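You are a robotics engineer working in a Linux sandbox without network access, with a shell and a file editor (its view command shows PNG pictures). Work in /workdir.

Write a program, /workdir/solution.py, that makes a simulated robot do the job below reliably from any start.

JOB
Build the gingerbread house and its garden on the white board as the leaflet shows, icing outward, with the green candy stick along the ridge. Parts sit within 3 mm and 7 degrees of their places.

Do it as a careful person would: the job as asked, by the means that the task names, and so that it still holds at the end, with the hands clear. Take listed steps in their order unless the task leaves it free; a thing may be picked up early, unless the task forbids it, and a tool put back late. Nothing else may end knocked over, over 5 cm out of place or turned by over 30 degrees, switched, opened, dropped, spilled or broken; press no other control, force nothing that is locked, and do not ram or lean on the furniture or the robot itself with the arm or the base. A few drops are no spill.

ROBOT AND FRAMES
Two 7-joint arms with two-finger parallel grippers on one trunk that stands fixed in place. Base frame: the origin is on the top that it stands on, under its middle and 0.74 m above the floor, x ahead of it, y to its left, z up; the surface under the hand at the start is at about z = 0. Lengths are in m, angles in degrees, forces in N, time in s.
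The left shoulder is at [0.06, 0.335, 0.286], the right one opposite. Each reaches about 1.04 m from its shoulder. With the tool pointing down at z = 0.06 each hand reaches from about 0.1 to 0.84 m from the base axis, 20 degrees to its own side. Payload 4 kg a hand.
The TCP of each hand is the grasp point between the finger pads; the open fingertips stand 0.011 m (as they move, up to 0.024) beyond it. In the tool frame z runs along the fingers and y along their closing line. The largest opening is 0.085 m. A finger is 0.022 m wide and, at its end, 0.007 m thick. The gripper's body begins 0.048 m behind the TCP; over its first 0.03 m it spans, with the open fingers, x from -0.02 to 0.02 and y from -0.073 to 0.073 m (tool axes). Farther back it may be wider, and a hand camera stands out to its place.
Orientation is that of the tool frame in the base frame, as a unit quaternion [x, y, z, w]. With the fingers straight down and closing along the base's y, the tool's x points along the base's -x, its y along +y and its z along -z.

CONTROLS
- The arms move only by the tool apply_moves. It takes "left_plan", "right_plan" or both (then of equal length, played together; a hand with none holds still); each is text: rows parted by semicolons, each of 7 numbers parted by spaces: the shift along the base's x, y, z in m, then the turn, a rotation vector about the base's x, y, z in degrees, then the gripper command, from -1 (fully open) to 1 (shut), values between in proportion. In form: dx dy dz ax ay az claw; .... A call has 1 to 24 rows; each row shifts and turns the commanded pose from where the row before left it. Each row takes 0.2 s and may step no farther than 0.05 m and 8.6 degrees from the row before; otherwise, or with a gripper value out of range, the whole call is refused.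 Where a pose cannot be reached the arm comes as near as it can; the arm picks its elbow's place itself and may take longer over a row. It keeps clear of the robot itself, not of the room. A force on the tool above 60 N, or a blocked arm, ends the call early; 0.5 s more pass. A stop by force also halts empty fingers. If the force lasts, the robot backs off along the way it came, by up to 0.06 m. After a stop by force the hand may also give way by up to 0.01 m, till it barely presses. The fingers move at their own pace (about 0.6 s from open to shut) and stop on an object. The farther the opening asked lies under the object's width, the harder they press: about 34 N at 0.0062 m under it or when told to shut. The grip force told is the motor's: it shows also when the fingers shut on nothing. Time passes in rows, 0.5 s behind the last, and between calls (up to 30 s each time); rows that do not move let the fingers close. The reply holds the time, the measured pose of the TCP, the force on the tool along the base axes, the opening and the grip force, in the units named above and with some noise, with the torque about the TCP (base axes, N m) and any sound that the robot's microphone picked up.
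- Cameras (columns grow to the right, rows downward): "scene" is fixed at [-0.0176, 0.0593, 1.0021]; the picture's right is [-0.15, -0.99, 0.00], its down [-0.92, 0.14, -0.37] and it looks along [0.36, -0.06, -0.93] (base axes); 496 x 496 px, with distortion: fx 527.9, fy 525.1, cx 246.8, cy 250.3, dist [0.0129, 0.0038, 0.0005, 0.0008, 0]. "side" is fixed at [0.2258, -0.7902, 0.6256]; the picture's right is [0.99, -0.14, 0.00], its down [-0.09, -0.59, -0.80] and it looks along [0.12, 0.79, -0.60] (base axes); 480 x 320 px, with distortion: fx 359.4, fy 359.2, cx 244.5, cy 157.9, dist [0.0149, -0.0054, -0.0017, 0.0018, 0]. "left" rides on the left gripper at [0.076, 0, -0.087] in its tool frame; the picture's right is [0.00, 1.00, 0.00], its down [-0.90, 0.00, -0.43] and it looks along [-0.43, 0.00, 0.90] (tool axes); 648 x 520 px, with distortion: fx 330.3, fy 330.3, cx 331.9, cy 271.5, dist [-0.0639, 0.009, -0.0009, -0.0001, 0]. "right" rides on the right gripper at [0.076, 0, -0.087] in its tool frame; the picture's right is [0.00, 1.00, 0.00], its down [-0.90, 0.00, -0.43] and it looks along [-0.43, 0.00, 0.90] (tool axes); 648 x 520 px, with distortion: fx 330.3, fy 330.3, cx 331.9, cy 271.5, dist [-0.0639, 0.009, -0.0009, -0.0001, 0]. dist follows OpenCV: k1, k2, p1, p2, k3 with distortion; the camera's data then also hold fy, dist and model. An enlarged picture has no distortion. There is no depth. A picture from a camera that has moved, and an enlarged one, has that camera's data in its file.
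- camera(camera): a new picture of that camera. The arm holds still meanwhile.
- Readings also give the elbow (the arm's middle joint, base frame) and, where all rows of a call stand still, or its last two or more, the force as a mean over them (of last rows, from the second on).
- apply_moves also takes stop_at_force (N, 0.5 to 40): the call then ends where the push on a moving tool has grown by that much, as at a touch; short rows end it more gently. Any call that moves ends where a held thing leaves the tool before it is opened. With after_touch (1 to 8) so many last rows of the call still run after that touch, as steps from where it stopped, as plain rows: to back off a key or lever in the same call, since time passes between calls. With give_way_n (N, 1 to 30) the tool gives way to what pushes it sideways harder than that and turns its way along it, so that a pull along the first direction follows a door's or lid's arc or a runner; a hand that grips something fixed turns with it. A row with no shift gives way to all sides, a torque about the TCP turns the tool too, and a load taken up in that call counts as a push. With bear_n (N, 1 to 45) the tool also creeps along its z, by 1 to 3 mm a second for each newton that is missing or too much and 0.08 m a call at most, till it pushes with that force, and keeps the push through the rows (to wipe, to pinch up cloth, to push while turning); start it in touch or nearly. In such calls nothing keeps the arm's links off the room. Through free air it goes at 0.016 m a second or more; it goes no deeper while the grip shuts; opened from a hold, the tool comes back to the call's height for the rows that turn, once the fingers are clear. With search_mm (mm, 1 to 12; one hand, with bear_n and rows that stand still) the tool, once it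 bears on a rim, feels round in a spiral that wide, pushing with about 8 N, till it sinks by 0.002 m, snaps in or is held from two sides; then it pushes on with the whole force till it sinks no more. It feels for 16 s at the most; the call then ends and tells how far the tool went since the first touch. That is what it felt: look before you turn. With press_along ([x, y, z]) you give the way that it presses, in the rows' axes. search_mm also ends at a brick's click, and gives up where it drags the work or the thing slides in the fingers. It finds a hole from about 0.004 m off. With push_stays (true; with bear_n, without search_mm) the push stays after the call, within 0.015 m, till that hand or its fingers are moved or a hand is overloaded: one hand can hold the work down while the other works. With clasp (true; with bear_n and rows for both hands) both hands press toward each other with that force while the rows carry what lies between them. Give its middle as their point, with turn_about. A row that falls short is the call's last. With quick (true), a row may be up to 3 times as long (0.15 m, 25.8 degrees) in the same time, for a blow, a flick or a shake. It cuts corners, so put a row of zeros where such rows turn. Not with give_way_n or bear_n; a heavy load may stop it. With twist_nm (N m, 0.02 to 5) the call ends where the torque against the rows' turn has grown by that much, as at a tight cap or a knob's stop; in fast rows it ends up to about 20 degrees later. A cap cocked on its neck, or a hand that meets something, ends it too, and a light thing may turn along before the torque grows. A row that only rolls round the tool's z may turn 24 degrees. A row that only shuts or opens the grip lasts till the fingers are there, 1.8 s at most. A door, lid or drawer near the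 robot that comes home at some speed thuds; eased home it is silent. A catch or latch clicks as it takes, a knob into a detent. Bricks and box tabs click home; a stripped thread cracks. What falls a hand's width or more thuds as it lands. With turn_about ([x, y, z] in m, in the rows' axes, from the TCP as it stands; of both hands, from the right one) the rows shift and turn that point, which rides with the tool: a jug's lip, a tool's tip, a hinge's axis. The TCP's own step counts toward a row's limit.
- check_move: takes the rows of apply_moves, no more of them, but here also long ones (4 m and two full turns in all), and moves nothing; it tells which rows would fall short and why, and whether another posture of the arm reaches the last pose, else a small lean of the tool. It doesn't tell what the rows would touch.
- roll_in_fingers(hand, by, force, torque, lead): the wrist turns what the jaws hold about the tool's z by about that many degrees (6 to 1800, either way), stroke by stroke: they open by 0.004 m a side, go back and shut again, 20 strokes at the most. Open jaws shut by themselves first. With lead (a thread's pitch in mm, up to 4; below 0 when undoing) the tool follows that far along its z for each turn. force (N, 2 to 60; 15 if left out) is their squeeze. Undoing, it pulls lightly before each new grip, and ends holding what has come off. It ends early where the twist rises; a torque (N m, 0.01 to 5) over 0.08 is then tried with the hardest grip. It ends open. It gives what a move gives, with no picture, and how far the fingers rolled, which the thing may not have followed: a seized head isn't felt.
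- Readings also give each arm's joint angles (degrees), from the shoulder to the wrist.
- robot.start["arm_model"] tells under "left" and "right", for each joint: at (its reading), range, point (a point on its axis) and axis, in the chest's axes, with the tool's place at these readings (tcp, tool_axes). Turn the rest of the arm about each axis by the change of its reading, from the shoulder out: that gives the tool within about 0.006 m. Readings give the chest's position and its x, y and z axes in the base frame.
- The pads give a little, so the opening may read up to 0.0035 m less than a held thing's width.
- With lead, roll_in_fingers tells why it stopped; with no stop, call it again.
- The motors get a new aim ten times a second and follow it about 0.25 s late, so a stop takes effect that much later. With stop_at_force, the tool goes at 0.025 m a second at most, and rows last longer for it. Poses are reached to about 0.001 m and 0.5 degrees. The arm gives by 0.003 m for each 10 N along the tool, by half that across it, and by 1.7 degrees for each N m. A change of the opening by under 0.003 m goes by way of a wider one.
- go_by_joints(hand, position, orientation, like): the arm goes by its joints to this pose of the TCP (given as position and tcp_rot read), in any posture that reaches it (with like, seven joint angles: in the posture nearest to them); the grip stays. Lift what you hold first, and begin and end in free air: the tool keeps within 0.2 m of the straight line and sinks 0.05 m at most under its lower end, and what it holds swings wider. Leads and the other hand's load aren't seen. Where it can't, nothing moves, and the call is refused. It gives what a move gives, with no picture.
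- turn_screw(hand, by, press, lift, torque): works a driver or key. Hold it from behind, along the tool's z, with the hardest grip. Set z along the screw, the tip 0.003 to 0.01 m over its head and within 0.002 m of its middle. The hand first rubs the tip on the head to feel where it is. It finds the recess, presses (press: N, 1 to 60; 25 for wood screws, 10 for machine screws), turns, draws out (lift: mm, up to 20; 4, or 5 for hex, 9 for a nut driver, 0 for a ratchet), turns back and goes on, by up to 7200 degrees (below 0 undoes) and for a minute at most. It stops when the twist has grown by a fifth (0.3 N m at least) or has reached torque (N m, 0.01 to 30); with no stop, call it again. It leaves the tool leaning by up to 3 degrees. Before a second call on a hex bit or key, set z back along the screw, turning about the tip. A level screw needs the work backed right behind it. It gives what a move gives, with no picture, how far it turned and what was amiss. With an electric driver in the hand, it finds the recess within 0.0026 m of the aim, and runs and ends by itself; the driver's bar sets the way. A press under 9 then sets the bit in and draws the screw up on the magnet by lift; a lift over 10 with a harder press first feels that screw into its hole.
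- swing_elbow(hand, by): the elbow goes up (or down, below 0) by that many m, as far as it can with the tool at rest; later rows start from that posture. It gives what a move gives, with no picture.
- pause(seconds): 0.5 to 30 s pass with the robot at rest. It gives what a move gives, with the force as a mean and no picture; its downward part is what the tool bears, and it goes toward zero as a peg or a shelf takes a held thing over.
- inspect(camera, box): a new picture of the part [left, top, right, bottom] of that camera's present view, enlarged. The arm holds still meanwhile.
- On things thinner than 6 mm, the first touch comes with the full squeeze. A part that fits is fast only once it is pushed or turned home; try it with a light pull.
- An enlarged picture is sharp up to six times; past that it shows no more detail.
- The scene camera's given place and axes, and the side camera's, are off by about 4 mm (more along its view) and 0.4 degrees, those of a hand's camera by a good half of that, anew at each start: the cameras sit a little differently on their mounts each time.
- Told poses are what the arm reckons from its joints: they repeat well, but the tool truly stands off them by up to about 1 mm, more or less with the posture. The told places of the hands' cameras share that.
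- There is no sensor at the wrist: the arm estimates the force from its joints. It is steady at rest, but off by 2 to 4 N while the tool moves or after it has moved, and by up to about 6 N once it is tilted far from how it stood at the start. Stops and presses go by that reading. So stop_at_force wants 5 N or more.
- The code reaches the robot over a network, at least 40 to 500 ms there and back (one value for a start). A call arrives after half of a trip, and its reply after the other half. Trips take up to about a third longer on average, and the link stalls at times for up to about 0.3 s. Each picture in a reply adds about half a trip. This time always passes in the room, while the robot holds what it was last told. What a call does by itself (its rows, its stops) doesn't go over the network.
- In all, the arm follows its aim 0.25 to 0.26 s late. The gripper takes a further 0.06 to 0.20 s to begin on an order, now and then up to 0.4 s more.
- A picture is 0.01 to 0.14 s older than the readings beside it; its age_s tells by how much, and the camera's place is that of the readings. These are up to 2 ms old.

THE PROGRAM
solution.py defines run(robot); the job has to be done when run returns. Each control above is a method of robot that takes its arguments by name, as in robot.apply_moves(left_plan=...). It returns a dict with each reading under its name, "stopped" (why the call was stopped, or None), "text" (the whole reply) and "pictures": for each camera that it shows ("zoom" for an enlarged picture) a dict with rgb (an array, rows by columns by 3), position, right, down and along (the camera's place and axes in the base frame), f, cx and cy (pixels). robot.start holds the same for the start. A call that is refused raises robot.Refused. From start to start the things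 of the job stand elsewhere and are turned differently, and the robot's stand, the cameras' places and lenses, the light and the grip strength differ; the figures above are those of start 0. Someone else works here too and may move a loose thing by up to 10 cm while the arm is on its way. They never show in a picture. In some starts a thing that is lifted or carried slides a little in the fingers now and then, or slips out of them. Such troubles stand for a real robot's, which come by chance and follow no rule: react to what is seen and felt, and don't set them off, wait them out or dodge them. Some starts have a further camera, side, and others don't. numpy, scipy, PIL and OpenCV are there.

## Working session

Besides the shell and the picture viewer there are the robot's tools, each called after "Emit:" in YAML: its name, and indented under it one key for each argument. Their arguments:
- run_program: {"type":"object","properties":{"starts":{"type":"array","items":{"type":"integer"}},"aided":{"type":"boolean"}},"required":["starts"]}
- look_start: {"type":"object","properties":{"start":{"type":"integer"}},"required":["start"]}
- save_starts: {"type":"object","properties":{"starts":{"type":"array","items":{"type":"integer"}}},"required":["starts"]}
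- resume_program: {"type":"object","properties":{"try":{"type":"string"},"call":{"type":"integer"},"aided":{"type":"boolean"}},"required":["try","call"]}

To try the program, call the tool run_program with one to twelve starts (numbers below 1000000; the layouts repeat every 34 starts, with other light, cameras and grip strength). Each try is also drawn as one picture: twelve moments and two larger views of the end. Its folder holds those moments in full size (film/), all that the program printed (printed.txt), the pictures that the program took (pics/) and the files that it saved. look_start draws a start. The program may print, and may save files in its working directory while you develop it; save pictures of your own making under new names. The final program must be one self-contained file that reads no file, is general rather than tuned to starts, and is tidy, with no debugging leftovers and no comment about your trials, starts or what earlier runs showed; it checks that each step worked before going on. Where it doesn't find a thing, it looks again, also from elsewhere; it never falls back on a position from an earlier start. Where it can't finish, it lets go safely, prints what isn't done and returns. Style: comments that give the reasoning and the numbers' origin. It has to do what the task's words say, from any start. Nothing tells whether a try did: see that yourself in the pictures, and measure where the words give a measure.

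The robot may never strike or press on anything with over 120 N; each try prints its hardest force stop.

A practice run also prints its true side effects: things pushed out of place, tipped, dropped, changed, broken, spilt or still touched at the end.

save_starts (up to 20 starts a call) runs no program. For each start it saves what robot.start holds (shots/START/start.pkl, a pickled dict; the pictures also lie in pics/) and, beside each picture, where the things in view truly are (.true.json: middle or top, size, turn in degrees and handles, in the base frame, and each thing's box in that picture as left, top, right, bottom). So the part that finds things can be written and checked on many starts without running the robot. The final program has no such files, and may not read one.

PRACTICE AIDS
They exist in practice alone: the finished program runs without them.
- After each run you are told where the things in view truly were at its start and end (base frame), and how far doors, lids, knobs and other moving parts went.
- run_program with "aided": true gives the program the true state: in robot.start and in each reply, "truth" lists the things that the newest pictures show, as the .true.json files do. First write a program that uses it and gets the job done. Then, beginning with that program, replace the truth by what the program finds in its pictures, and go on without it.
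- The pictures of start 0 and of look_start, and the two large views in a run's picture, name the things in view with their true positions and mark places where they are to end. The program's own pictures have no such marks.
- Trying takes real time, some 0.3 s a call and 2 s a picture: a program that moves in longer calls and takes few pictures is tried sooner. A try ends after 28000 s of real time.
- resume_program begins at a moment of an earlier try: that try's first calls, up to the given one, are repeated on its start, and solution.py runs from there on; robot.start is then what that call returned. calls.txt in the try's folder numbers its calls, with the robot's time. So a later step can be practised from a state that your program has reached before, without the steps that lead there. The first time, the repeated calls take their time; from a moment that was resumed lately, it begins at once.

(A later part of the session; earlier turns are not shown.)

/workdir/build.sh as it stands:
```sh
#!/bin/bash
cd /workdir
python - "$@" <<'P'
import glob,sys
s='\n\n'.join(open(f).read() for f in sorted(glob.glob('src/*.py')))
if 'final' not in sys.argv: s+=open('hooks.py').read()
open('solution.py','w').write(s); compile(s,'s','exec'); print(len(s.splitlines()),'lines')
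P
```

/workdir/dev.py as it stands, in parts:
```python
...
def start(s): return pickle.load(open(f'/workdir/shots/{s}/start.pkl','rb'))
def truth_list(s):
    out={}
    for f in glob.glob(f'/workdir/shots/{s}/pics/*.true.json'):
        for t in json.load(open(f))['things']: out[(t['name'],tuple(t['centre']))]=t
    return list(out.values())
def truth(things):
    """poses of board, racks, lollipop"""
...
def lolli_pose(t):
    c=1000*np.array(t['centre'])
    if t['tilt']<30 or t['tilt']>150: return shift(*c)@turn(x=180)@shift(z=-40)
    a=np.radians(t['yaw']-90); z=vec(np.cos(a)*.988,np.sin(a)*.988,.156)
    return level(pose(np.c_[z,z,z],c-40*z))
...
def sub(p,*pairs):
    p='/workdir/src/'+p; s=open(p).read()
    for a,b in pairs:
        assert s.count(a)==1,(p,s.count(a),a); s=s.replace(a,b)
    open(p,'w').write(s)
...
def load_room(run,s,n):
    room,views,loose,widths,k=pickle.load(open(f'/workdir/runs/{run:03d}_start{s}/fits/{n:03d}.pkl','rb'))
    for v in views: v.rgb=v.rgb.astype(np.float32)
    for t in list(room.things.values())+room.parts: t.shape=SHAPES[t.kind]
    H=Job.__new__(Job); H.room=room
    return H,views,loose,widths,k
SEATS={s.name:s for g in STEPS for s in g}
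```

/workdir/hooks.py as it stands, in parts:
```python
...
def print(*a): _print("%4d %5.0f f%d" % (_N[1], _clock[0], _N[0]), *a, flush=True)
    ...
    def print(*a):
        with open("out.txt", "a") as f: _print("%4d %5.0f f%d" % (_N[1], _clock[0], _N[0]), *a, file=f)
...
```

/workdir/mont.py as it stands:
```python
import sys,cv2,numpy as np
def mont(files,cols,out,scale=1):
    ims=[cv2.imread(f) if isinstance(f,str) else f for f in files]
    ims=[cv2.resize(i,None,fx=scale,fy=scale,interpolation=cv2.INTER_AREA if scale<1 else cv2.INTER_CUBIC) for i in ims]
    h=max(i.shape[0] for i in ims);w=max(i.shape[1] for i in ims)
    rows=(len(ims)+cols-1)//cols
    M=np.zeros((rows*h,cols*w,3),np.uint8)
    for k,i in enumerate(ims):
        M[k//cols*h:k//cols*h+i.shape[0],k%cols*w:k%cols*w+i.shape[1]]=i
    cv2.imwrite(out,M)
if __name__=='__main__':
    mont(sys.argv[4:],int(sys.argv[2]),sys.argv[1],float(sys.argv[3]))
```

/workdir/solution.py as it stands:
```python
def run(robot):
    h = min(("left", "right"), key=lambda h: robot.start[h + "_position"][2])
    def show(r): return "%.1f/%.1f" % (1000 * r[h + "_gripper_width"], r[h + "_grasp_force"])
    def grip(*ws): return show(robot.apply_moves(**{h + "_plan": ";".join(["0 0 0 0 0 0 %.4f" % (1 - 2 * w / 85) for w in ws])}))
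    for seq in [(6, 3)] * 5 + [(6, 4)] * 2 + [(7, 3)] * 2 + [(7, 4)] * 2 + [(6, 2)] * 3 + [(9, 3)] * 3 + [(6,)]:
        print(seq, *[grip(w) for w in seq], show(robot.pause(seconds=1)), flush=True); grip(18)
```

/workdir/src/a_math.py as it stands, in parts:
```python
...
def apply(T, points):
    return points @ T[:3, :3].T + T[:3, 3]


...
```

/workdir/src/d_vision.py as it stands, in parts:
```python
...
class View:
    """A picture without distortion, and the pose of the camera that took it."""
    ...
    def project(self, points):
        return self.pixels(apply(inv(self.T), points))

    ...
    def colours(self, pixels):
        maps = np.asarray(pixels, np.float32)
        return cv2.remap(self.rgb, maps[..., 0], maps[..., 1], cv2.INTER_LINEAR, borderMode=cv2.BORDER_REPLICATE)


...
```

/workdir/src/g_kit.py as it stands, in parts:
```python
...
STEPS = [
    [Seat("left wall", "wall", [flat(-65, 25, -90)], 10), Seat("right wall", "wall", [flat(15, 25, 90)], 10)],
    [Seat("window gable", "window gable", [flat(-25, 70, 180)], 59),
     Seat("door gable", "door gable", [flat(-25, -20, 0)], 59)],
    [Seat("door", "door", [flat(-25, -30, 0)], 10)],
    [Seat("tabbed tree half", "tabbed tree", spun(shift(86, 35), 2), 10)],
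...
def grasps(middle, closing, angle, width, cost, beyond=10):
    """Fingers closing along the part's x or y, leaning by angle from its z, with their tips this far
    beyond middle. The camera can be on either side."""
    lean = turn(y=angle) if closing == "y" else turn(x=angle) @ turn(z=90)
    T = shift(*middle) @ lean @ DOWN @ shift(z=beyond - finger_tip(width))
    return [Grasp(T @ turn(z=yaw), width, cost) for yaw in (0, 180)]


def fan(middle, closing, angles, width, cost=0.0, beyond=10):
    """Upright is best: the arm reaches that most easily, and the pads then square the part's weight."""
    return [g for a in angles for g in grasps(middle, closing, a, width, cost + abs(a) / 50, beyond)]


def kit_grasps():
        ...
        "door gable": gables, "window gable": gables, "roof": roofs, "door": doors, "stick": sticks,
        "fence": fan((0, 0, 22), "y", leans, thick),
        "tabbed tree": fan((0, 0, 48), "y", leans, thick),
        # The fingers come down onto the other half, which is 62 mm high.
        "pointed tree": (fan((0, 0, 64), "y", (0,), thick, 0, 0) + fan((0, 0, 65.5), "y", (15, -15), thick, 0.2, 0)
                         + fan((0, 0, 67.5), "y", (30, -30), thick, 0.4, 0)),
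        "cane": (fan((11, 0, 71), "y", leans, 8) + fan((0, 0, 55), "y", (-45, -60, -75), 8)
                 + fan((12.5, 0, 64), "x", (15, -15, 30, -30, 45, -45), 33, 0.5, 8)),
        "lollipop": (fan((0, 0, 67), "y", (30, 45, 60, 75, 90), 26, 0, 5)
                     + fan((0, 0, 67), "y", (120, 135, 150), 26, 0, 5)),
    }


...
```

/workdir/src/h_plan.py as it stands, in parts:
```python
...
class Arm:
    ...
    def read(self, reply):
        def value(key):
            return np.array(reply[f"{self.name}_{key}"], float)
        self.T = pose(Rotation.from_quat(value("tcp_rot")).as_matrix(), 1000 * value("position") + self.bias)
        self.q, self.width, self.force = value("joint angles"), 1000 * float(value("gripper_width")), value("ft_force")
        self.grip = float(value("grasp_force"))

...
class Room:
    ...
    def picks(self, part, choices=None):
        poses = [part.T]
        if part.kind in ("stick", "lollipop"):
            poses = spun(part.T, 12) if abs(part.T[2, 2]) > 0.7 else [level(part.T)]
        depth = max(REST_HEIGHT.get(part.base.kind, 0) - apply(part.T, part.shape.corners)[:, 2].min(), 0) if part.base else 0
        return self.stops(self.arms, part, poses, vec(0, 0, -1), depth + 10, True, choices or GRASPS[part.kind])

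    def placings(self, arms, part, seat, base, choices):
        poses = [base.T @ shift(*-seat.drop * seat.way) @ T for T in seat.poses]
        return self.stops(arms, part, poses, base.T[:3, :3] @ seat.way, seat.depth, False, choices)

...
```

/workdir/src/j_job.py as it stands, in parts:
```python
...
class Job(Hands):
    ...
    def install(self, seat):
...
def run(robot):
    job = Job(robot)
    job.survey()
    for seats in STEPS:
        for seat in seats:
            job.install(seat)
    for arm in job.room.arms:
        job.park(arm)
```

View /workdir/v/a.png

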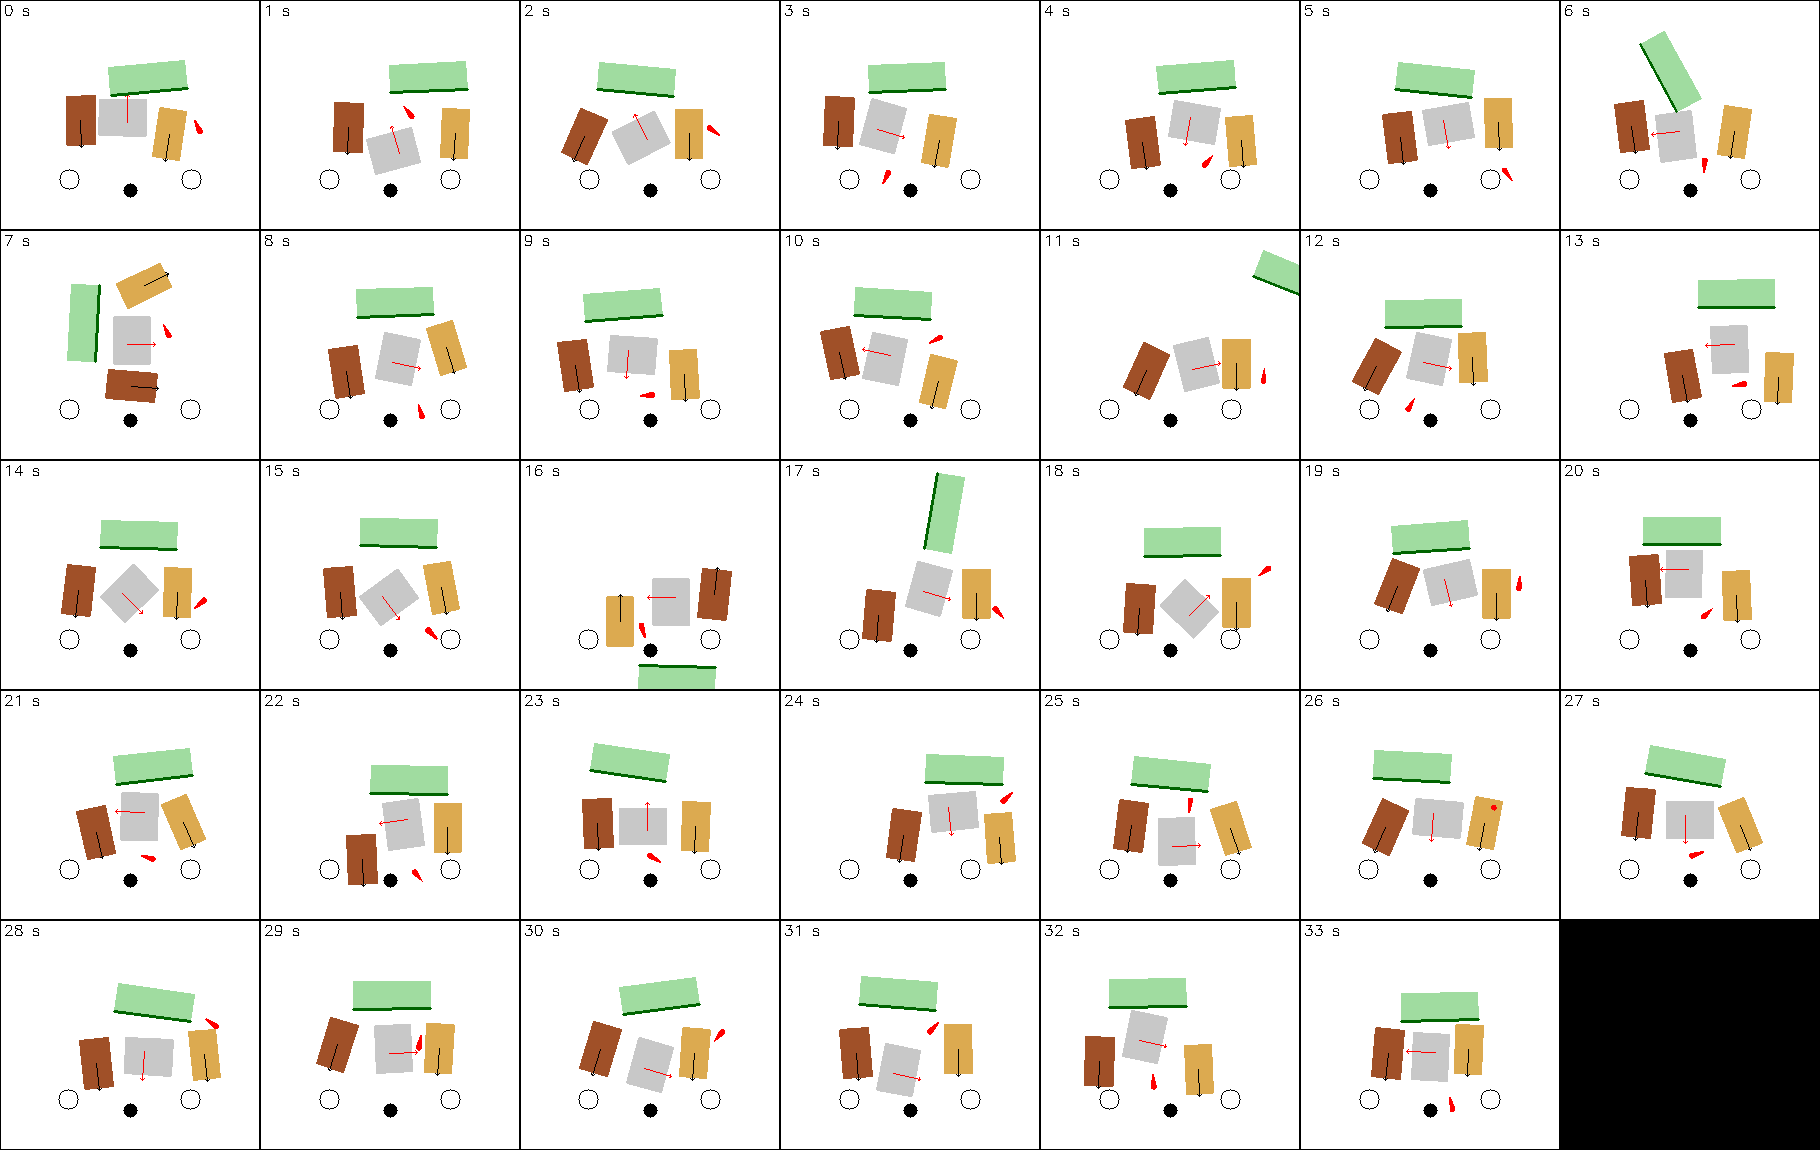

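```bash
cd /workdir && mkdir -p bak && cp -r src bak/src_0 && python - <<'E'
from dev import *
sub('g_kit.py',('''        "lollipop": (fan((0, 0, 67), "y", (30, 45, 60, 75, 90), 26, 0, 5)
                     + fan((0, 0, 67), "y", (120, 135, 150), 26, 0, 5)),''','''        "lollipop": [g for angle, z, beyond in ((45, 31, 1.5), (60, 38, 4), (75, 41, 6)) for g in grasps((0, 0, z), "y", angle, 5, abs(angle - 60) / 40, beyond)],'''))
E
./build.sh && python - <<'E'
s=open('/workdir/solution.py').read()
s=s.replace('''    for seats in STEPS:
        for seat in seats:
            job.install(seat)''','''    job.install(STEPS[-1][-1])''')
open('/workdir/solution.py','w').write(s)
E
grep -n "hover" runs/013_start3/out.txt | tail -3; tail -22 runs/013_start3/out.txt | cut -c1-170; ls runs/013_start3/pics | tail -8
```

```text
1583 lines
148: 281   464 f58  hover [ 0.2  0.8  0.4 -0.   0.4  0.2 -0.6  0.1  0.3 -0.1 -4.3  1.7] [  0.98 498.16] [  0.53 187.09]
159: 299   488 f62  hover [ 0.2 -1.4  1.5  0.2 -0.2 -0.   0.2 -0.2  1.   0.1 -2.3 -7.4] [  0.94 534.49] [  0.62 187.56]
177: 331   548 f68  hover [-3.5  1.9  1.2  0.   0.   2.2 -0.7  0.2  0.2 -0.1  0.6  0.1] [  0.21 262.55] [  0.97 145.81]
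 301   490 f62   line [ 0.3  0.5 -0.4 -0.2  0.2 -0.2]
 302   491 f62   line [-0.4 -0.2 -0.4  0.2 -0.1 -0.2]
 303   494 f62  in stopped in row 9 (left hand): the force  left -1.0 [-0.4 -0.2  1.  -0.3 -0.3  0.3] [ 0.2 -1.4  2.2]
 306   497 f63  after [ 1.1 -4.3  5.3  0.1 -0.3  0.1  0.6  0.1 -3.2 -0.4  1.5  1.6] [  0.48 537.72] [  0.66 182.36]
 306   497 f63 plan lollipop left 1.83 [-0.71  0.   -0.71]
 309   502 f64 lollipop [ 97. 117.  13.] 0.1 [ 0.93 -0.32  0.17] [-3.9  2.4 -1.2 -0.  -0.7 -1. ] [  0.87 108.87]
 309   502 f64 lollipop: it has moved
 309   502 f64 plan lollipop right 2.04 [-0.87  0.   -0.5 ]
 317   524 f65 lollipop [ 96. 118.  13.] 0.3 [ 0.86 -0.49  0.11] [ 0.3 -0.1 -1.6  0.9  2.4  0.2] [  1.   260.39]
 317   524 f65 lollipop: it has moved
 317   524 f65 plan lollipop right 2.0 [-0.87  0.   -0.5 ]
 320   527 f66 lollipop [ 96. 118.  13.] 0.3 [ 0.86 -0.49  0.12] [ 0.  -0.1 -1.6  0.9  1.6  0.1] [  1.   266.84]
 322   532 f66  at [ 0.1  0.4 -0.5 -0.  -0.2  0. ]
 323   532 f66  grip 26 4 24.4 7.2
 325   534 f66  grip 26 6 24.1 17.0
 327   536 f67  held [-0.67  0.1   0.36 -0.08  0.72  0.13] [  1.   204.35]
 331   548 f68  hover [-3.5  1.9  1.2  0.   0.   2.2 -0.7  0.2  0.2 -0.1  0.6  0.1] [  0.21 262.55] [  0.97 145.81]
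 332   550 f68   line [-0.4 -0.8  0.2  0.3  0.1 -0.2]
 333   551 f68   line [-0.8  0.2 -0.3 -0.1 -0.2  0.4]
 334   552 f68   line [ 0.5  0.   0.3 -0.1  0.4 -0.2]
 335   554 f68  in stopped in row 8 (right hand): the force left 6.8 [-0.2 -0.2 -6.7  0.2  0.1 -0.1] [ 0.1 -0.2  2.9]
 338   557 f69  after [-2.1  1.9  0.4  0.   0.1 -0.3 -0.2  1.2 -1.8 -5.2 -1.1 -0.5] [  0.2  272.64] [  0.47 147.38]
361_right.json
361_right.png
368_right.json
368_right.png
373_right.json
373_right.png
380_right.json
380_right.png
```

Emit:
run_program:
  starts: [0,2,4,9]

```text
start 0: the program ran to its end; ended at 70 s after 31 calls; force stops 0; side effects: none; picture: runs/016_start0/film.png
truly, at the start (base frame, m): slotted house board middle [0.398, 0.039, 0.01], turned 89.0 degrees; gingerbread side wall middle [0.268, 0.268, 0.047], turned -89.0 degrees; gingerbread door gable middle [0.36, 0.269, 0.064], turned -89.0 degrees; gingerbread roof middle [0.452, 0.27, 0.056], turned -89.0 degrees; gingerbread fence middle [0.244, -0.178, 0.034], turned -99.0 degrees; candy cane middle [0.263, -0.257, 0.044], turned -9.0 degrees; gingerbread side wall middle [0.314, 0.268, 0.047], turned -89.0 degrees; gingerbread window gable middle [0.406, 0.27, 0.064], turned -89.0 degrees; gingerbread roof middle [0.498, 0.271, 0.056], turned -89.0 degrees; gingerbread fence middle [0.289, -0.185, 0.034], turned -99.0 degrees; candy cane middle [0.322, -0.266, 0.044], turned -9.0 degrees; gingerbread door piece middle [0.198, -0.171, 0.04], turned -99.0 degrees; tabbed tree half middle [0.335, -0.192, 0.048], turned -99.0 degrees; pointed tree half middle [0.38, -0.199, 0.051], turned -99.0 degrees; lollipop middle [0.347, -0.374, 0.008], turned -66.0 degrees; candy stick middle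 [0.369, -0.274, 0.069], turned -9.0 degrees
truly, at the end (base frame, m): slotted house board middle [0.398, 0.039, 0.01], turned 89.0 degrees; gingerbread side wall middle [0.268, 0.268, 0.047], turned -89.0 degrees; gingerbread door gable middle [0.36, 0.269, 0.064], turned -89.0 degrees; gingerbread roof middle [0.452, 0.27, 0.056], turned -89.0 degrees; gingerbread fence middle [0.244, -0.178, 0.034], turned -99.0 degrees; candy cane middle [0.263, -0.257, 0.044], turned -9.0 degrees; gingerbread side wall middle [0.314, 0.268, 0.047], turned -89.0 degrees; gingerbread window gable middle [0.406, 0.27, 0.064], turned -89.0 degrees; gingerbread roof middle [0.498, 0.271, 0.056], turned -89.0 degrees; gingerbread fence middle [0.289, -0.185, 0.034], turned -99.0 degrees; candy cane middle [0.322, -0.266, 0.044], turned -9.0 degrees; gingerbread door piece middle [0.198, -0.171, 0.04], turned -99.0 degrees; tabbed tree half middle [0.335, -0.192, 0.048], turned -99.0 degrees; pointed tree half middle [0.38, -0.199, 0.051], turned -99.0 degrees; lollipop middle [0.347, -0.374, 0.008], turned -66.0 degrees; candy stick middle [0.369, -0.274, 0.069], turned -9.0 degrees

start 2: the program ran to its end; ended at 77 s after 31 calls; force stops 0; side effects: none; picture: runs/016_start2/film.png
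truly, at the start (base frame, m): slotted house board middle [0.287, 0.049, 0.01], turned 117.0 degrees; gingerbread side wall middle [0.192, 0.409, 0.047], turned -114.0 degrees; gingerbread door gable middle [0.275, 0.371, 0.064], turned -114.0 degrees; gingerbread roof middle [0.359, 0.333, 0.056], turned -114.0 degrees; gingerbread fence middle [0.241, -0.185, 0.034], turned -90.0 degrees; candy cane middle [0.272, -0.26, 0.044], turned 0.0 degrees; gingerbread side wall middle [0.233, 0.39, 0.047], turned -114.0 degrees; gingerbread window gable middle [0.317, 0.352, 0.064], turned -114.0 degrees; gingerbread roof middle [0.401, 0.314, 0.056], turned -114.0 degrees; gingerbread fence middle [0.287, -0.185, 0.034], turned -90.0 degrees; candy cane middle [0.332, -0.26, 0.044], turned 0.0 degrees; gingerbread door piece middle [0.195, -0.185, 0.04], turned -90.0 degrees; tabbed tree half middle [0.333, -0.185, 0.048], turned -90.0 degrees; pointed tree half middle [0.379, -0.185, 0.051], turned -90.0 degrees; lollipop middle [0.326, -0.35, 0.008], turned 145.0 degrees; candy stick middle [0.38, -0.26, 0.069], turned 0.0 degrees
truly, at the end (base frame, m): slotted house board middle [0.287, 0.049, 0.01], turned 117.0 degrees; gingerbread side wall middle [0.192, 0.409, 0.047], turned -114.0 degrees; gingerbread door gable middle [0.275, 0.371, 0.064], turned -114.0 degrees; gingerbread roof middle [0.359, 0.333, 0.056], turned -114.0 degrees; gingerbread fence middle [0.241, -0.185, 0.034], turned -90.0 degrees; candy cane middle [0.272, -0.26, 0.044], turned 0.0 degrees; gingerbread side wall middle [0.233, 0.39, 0.047], turned -114.0 degrees; gingerbread window gable middle [0.317, 0.352, 0.064], turned -114.0 degrees; gingerbread roof middle [0.401, 0.314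, 0.056], turned -114.0 degrees; gingerbread fence middle [0.287, -0.185, 0.034], turned -90.0 degrees; candy cane middle [0.332, -0.26, 0.044], turned 0.0 degrees; gingerbread door piece middle [0.195, -0.185, 0.04], turned -90.0 degrees; tabbed tree half middle [0.333, -0.185, 0.048], turned -90.0 degrees; pointed tree half middle [0.379, -0.185, 0.051], turned -90.0 degrees; lollipop middle [0.326, -0.35, 0.008], turned 145.0 degrees; candy stick middle [0.38, -0.26, 0.069], turned 0.0 degrees

start 4: the program ran to its end; ended at 108 s after 51 calls; force stops 0; side effects: none; picture: runs/016_start4/film.png
truly, at the start (base frame, m): slotted house board middle [0.37, -0.134, 0.01], turned -100.0 degrees; gingerbread side wall middle [0.146, 0.135, 0.047], turned -83.0 degrees; gingerbread door gable middle [0.237, 0.146, 0.064], turned -83.0 degrees; gingerbread roof middle [0.328, 0.158, 0.056], turned -83.0 degrees; gingerbread fence middle [0.2, -0.369, 0.034], turned -85.0 degrees; candy cane middle [0.238, -0.441, 0.044], turned 6.0 degrees; gingerbread side wall middle [0.191, 0.141, 0.047], turned -83.0 degrees; gingerbread window gable middle [0.283, 0.152, 0.064], turned -83.0 degrees; gingerbread roof middle [0.374, 0.163, 0.056], turned -83.0 degrees; gingerbread fence middle [0.245, -0.364, 0.034], turned -85.0 degrees; candy cane middle [0.298, -0.435, 0.044], turned 5.0 degrees; gingerbread door piece middle [0.154, -0.373, 0.04], turned -85.0 degrees; tabbed tree half middle [0.291, -0.36, 0.048], turned -85.0 degrees; pointed tree half middle [0.337, -0.356, 0.051], turned -85.0 degrees; lollipop middle [0.157, -0.208, 0.008], turned -130.0 degrees; candy stick middle [0.345, -0.43, 0.069], turned 5.0 degrees
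truly, at the end (base frame, m): slotted house board middle [0.37, -0.134, 0.01], turned -100.0 degrees; gingerbread side wall middle [0.146, 0.135, 0.047], turned -83.0 degrees; gingerbread door gable middle [0.237, 0.146, 0.064], turned -83.0 degrees; gingerbread roof middle [0.328, 0.158, 0.056], turned -83.0 degrees; gingerbread fence middle [0.2, -0.369, 0.034], turned -85.0 degrees; candy cane middle [0.238, -0.441, 0.044], turned 6.0 degrees; gingerbread side wall middle [0.191, 0.141, 0.047], turned -83.0 degrees; gingerbread window gable middle [0.283, 0.152, 0.064], turned -83.0 degrees; gingerbread roof middle [0.374, 0.163, 0.056], turned -83.0 degrees; gingerbread fence middle [0.245, -0.364, 0.034], turned -85.0 degrees; candy cane middle [0.298, -0.435, 0.044], turned 5.0 degrees; gingerbread door piece middle [0.154, -0.373, 0.04], turned -85.0 degrees; tabbed tree half middle [0.291, -0.36, 0.048], turned -85.0 degrees; pointed tree half middle [0.337, -0.356, 0.051], turned -85.0 degrees; lollipop middle [0.294, -0.216, 0.046], turned -22.0 degrees; candy stick middle [0.345, -0.43, 0.069], turned 5.0 degrees

start 9: the program ran to its end; ended at 70 s after 31 calls; force stops 0; side effects: none; picture: runs/016_start9/film.png
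truly, at the start (base frame, m): slotted house board middle [0.357, 0.096, 0.01], turned -94.0 degrees; gingerbread side wall middle [0.188, 0.393, 0.047], turned -82.0 degrees; gingerbread door gable middle [0.279, 0.407, 0.064], turned -82.0 degrees; gingerbread roof middle [0.37, 0.42, 0.056], turned -82.0 degrees; gingerbread fence middle [0.181, -0.161, 0.034], turned -87.0 degrees; candy cane middle [0.215, -0.235, 0.044], turned 3.0 degrees; gingerbread side wall middle [0.233, 0.4, 0.047], turned -82.0 degrees; gingerbread window gable middle [0.324, 0.414, 0.064], turned -82.0 degrees; gingerbread roof middle [0.415, 0.427, 0.056], turned -82.0 degrees; gingerbread fence middle [0.227, -0.159, 0.034], turned -87.0 degrees; candy cane middle [0.275, -0.232, 0.044], turned 3.0 degrees; gingerbread door piece middle [0.135, -0.163, 0.04], turned -87.0 degrees; tabbed tree half middle [0.273, -0.157, 0.048], turned -87.0 degrees; pointed tree half middle [0.319, -0.155, 0.051], turned -87.0 degrees; lollipop middle [0.136, 0.015, 0.008], turned 6.0 degrees; candy stick middle [0.323, -0.23, 0.069], turned 3.0 degrees
truly, at the end (base frame, m): slotted house board middle [0.357, 0.096, 0.01], turned -94.0 degrees; gingerbread side wall middle [0.188, 0.393, 0.047], turned -82.0 degrees; gingerbread door gable middle [0.279, 0.407, 0.064], turned -82.0 degrees; gingerbread roof middle [0.37, 0.42, 0.056], turned -82.0 degrees; gingerbread fence middle [0.181, -0.161, 0.034], turned -87.0 degrees; candy cane middle [0.215, -0.235, 0.044], turned 3.0 degrees; gingerbread side wall middle [0.233, 0.4, 0.047], turned -82.0 degrees; gingerbread window gable middle [0.324, 0.414, 0.064], turned -82.0 degrees; gingerbread roof middle [0.415, 0.427, 0.056], turned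 -82.0 degrees; gingerbread fence middle [0.227, -0.159, 0.034], turned -87.0 degrees; candy cane middle [0.275, -0.232, 0.044], turned 3.0 degrees; gingerbread door piece middle [0.135, -0.163, 0.04], turned -87.0 degrees; tabbed tree half middle [0.273, -0.157, 0.048], turned -87.0 degrees; pointed tree half middle [0.319, -0.155, 0.051], turned -87.0 degrees; lollipop middle [0.136, 0.015, 0.008], turned 6.0 degrees; candy stick middle [0.323, -0.23, 0.069], turned 3.0 degrees
```

```bash
cd /workdir && for s in 0 2 4 9; do tail -n +9 runs/016_start$s/out.txt | cut -c1-170; done; python - <<'E'
from dev import *
for s in (0,2,9):
    room=load_room(16,s,7)[0].room; part=room.parts[-1]; board=room.things['board']; seat=SEATS['lollipop']
    part.put(lolli_pose(truth(truth_list(s))['lolli']))
    p=room.picks(part); pl=room.placings(room.arms,part,seat,board,GRASPS['lollipop'])
    f=lambda L:sorted({(x.arm.name,GRASPS['lollipop'].index(x.grasp)) for x in L})
    print(s,f(p),f(pl))
E
```

```text
  28    60 f7 lollipop [ 321. -383.   13.] 0.3 [-0.89 -0.44  0.14] [ 0.5 -0.7 -0.2 -0.  -0.8  2.6] [  1.   254.04]
  28    60 f7 lollipop: no arm can take it to its place
  28    60 f7 lollipop: no arm can take it to its place
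  28    60 f7 lollipop: no arm can take it to its place
  28    67 f7 lollipop [ 342. -330.   13.] 0.3 [0.6  0.79 0.12] [ 0.2 -0.1 -0.2 -1.3  1.8 -0.9] [  1.   251.11]
  28    67 f7 lollipop: no arm can take it to its place
  28    67 f7 lollipop: no arm can take it to its place
  28    67 f7 lollipop: no arm can take it to its place
  27    58 f7 lollipop [ 134. -189.   13.] 0.3 [-0.78  0.6   0.15] [ 0.  -0.1 -0.3 -0.5 -0.1  1.4] [  1.   240.22]
  27    58 f7 plan lollipop left 2.27 [-0.87  0.   -0.5 ]
  31    66 f8 lollipop [ 134. -191.   13.] 0.26 [-0.78  0.61  0.16] [ 1.9 -0.9 -0.9  0.  -0.   1.2] [  0.97 169.1 ]
  33    71 f8  at [-0.3 -0.1 -0.2  0.2 -0.1  0.1]
  34    72 f8  grip 5 4 4.3 24.5
  36    74 f9  held [-0.96  0.01  0.36 -0.   -0.83 -0.  ] [  0.77 100.21]
  40    84 f10  hover [-0.9  0.8 -0.7 -0.   0.  -0.1 -1.   0.   0.7 -0.  -1.2 -0. ] [  1.   531.22] [ 0.8 92.9]
  41    85 f10   line [-0.7  0.1 -0.2 -0.1 -0.1  0.1]
  42    86 f10   line [-0.2 -0.3  0.6  0.3  0.3 -0.5]
  43    87 f10   line [ 0.1  0.3 -0.5 -0.   0.   0. ]
  44    90 f10  in stopped in row 9 (left hand): the force  left 1.6 [ 0.4  0.9 -1.6  0.4  0.   0.1] [0.3 2.  3.3]
  47    93 f11  after [ 0.   0.  -0.2  0.1 -0.1  0.  -0.3  0.1 -1.1 -0.2 -2.3  0.1] [  0.99 711.66] [  1.   105.69]
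  28    61 f7 lollipop [137. -14.  13.] 0.3 [ 0.08 -0.98  0.16] [ 0.3 -1.1 -0.1 -0.4 -0.5  1.6] [  0.97 234.38]
  28    61 f7 lollipop: no arm can take it to its place
  28    61 f7 lollipop: no arm can take it to its place
  28    61 f7 lollipop: no arm can take it to its place
0 [('right', 4), ('right', 5)] [('left', 0), ('left', 1), ('left', 2), ('right', 0), ('right', 1), ('right', 2)]
2 [('left', 5), ('right', 5)] [('left', 0), ('left', 1), ('left', 2), ('right', 0), ('right', 1), ('right', 2)]
9 [] [('left', 0), ('left', 1), ('left', 2), ('left', 4), ('right', 0), ('right', 1), ('right', 2)]
```

```bash
cd /workdir && cat > t12.py <<'E'
from dev import *
ims=[]
for s,n,kind in ((3,41,'large rack'),(3,60,'small rack'),(10,41,'large rack'),(12,53,'small rack')):
    H,views,loose,w,k=load_room(13,s,n); v=views[0]; rack=H.room.things[kind]
    xs=np.arange(-90,90,.4); ys=np.arange(145,-145,-.4); X,Y=np.meshgrid(xs,ys)
    P=apply(rack.T,np.stack([X,Y,0*X-1.2],-1)); im=v.colours(v.project(P))[:,:,::-1].astype(np.uint8).copy()
    for x in range(-80,81,20): cv2.line(im,(int((x+90)/.4),0),(int((x+90)/.4),725),(255,255,0),1) if x%40==0 else None
    for y in (-115,-69,-23,23,69,115): cv2.line(im,(0,int((145-y)/.4)),(30,int((145-y)/.4)),(255,255,0),1)
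    ims.append(im)
mont(ims,4,'v/a.png')
E
python t12.py
```

```text
(no output)
```

View /workdir/v/a.png

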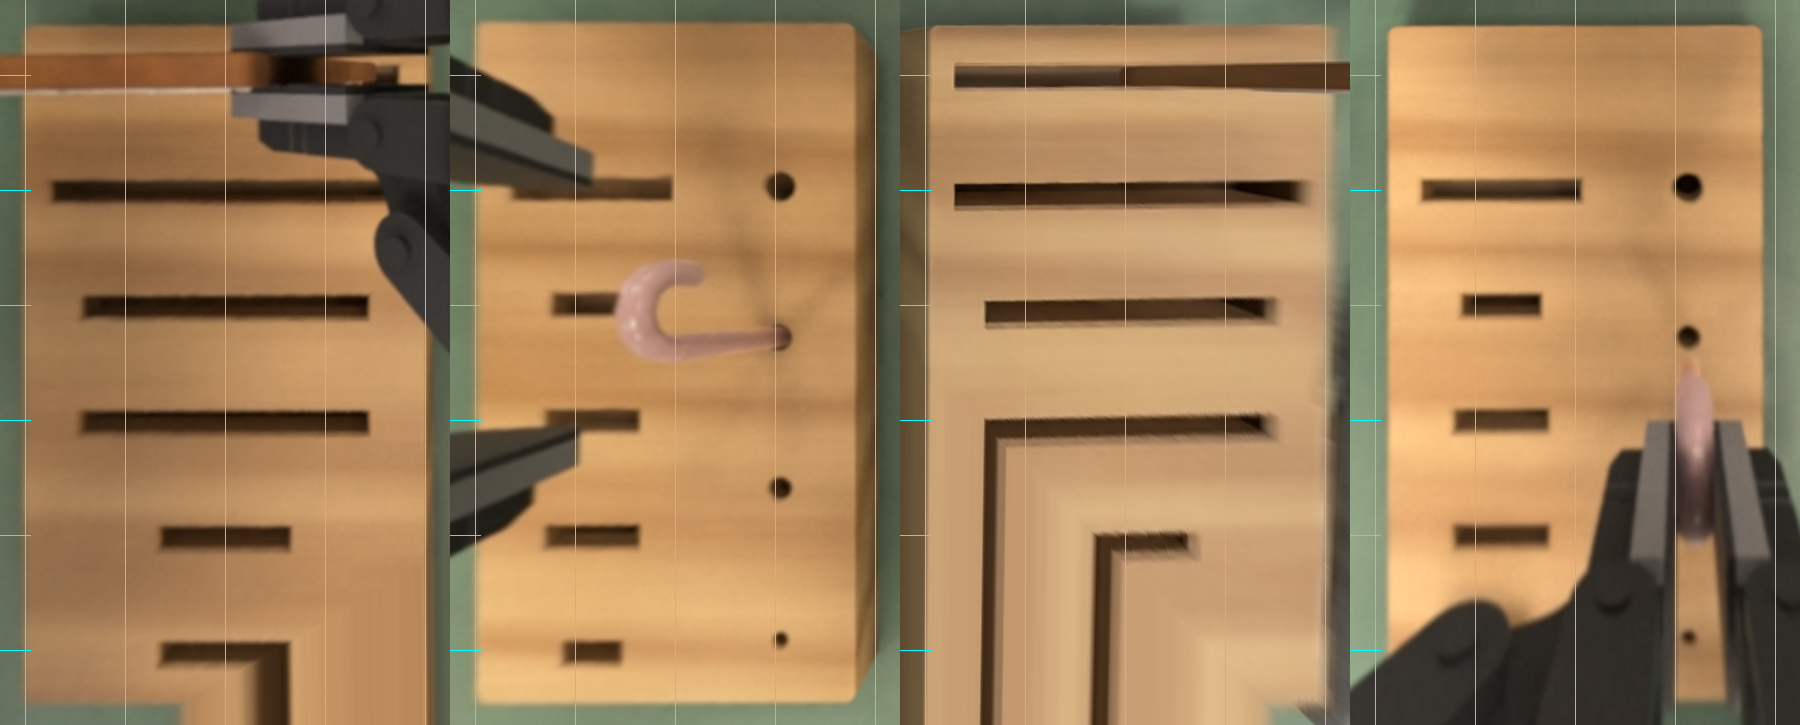

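```bash
cd /workdir && python - <<'E'
from dev import *
for s in (26,29,28,11):
    R=truth(truth_list(s)); t=R['lolli']; print(s,t, apply(inv(R['small rack']),1000*np.array(t['centre'])))
ims=[]
for s,cam in ((26,'scene'),(26,'side'),(26,'right'),(29,'scene'),(29,'side'),(28,'scene')):
    v=View(start(s)['pictures'][cam]); c=1000*np.array(truth(truth_list(s))['lolli']['centre']); p=v.project(c)
    ims.append(cv2.resize(cv2.getRectSubPix(v.rgb[:,:,::-1].astype(np.uint8),(120,120),tuple(np.clip(p,0,v.size))),None,fx=3,fy=3,interpolation=cv2.INTER_CUBIC))
mont(ims,3,'v/a.png')
E
```

```text
26 {'name': 'lollipop', 'centre': [0.397, -0.352, 0.062], 'size': [0.026, 0.026, 0.08], 'yaw': 118.0, 'tilt': 180, 'foot_top_z': [0.022, 0.102]} [34.71 93.65 40.  ]
29 {'name': 'lollipop', 'centre': [0.369, -0.164, 0.008], 'size': [0.026, 0.026, 0.08], 'yaw': -100.0, 'tilt': 81, 'foot_top_z': [-0.013, 0.03], 'box': [75, 72, 110, 152]} [-108.21   24.91  -14.  ]
28 {'name': 'lollipop', 'centre': [0.475, -0.451, 0.008], 'size': [0.026, 0.026, 0.08], 'yaw': -37.0, 'tilt': 81, 'foot_top_z': [-0.016, 0.032], 'box': [-16, 276, 26, 295]} [ 60.48 166.33 -14.  ]
11 {'name': 'lollipop', 'centre': [0.241, -0.517, 0.008], 'size': [0.026, 0.026, 0.08], 'yaw': -94.0, 'tilt': 81, 'foot_top_z': [-0.013, 0.03]} [152. -69. -14.]
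```

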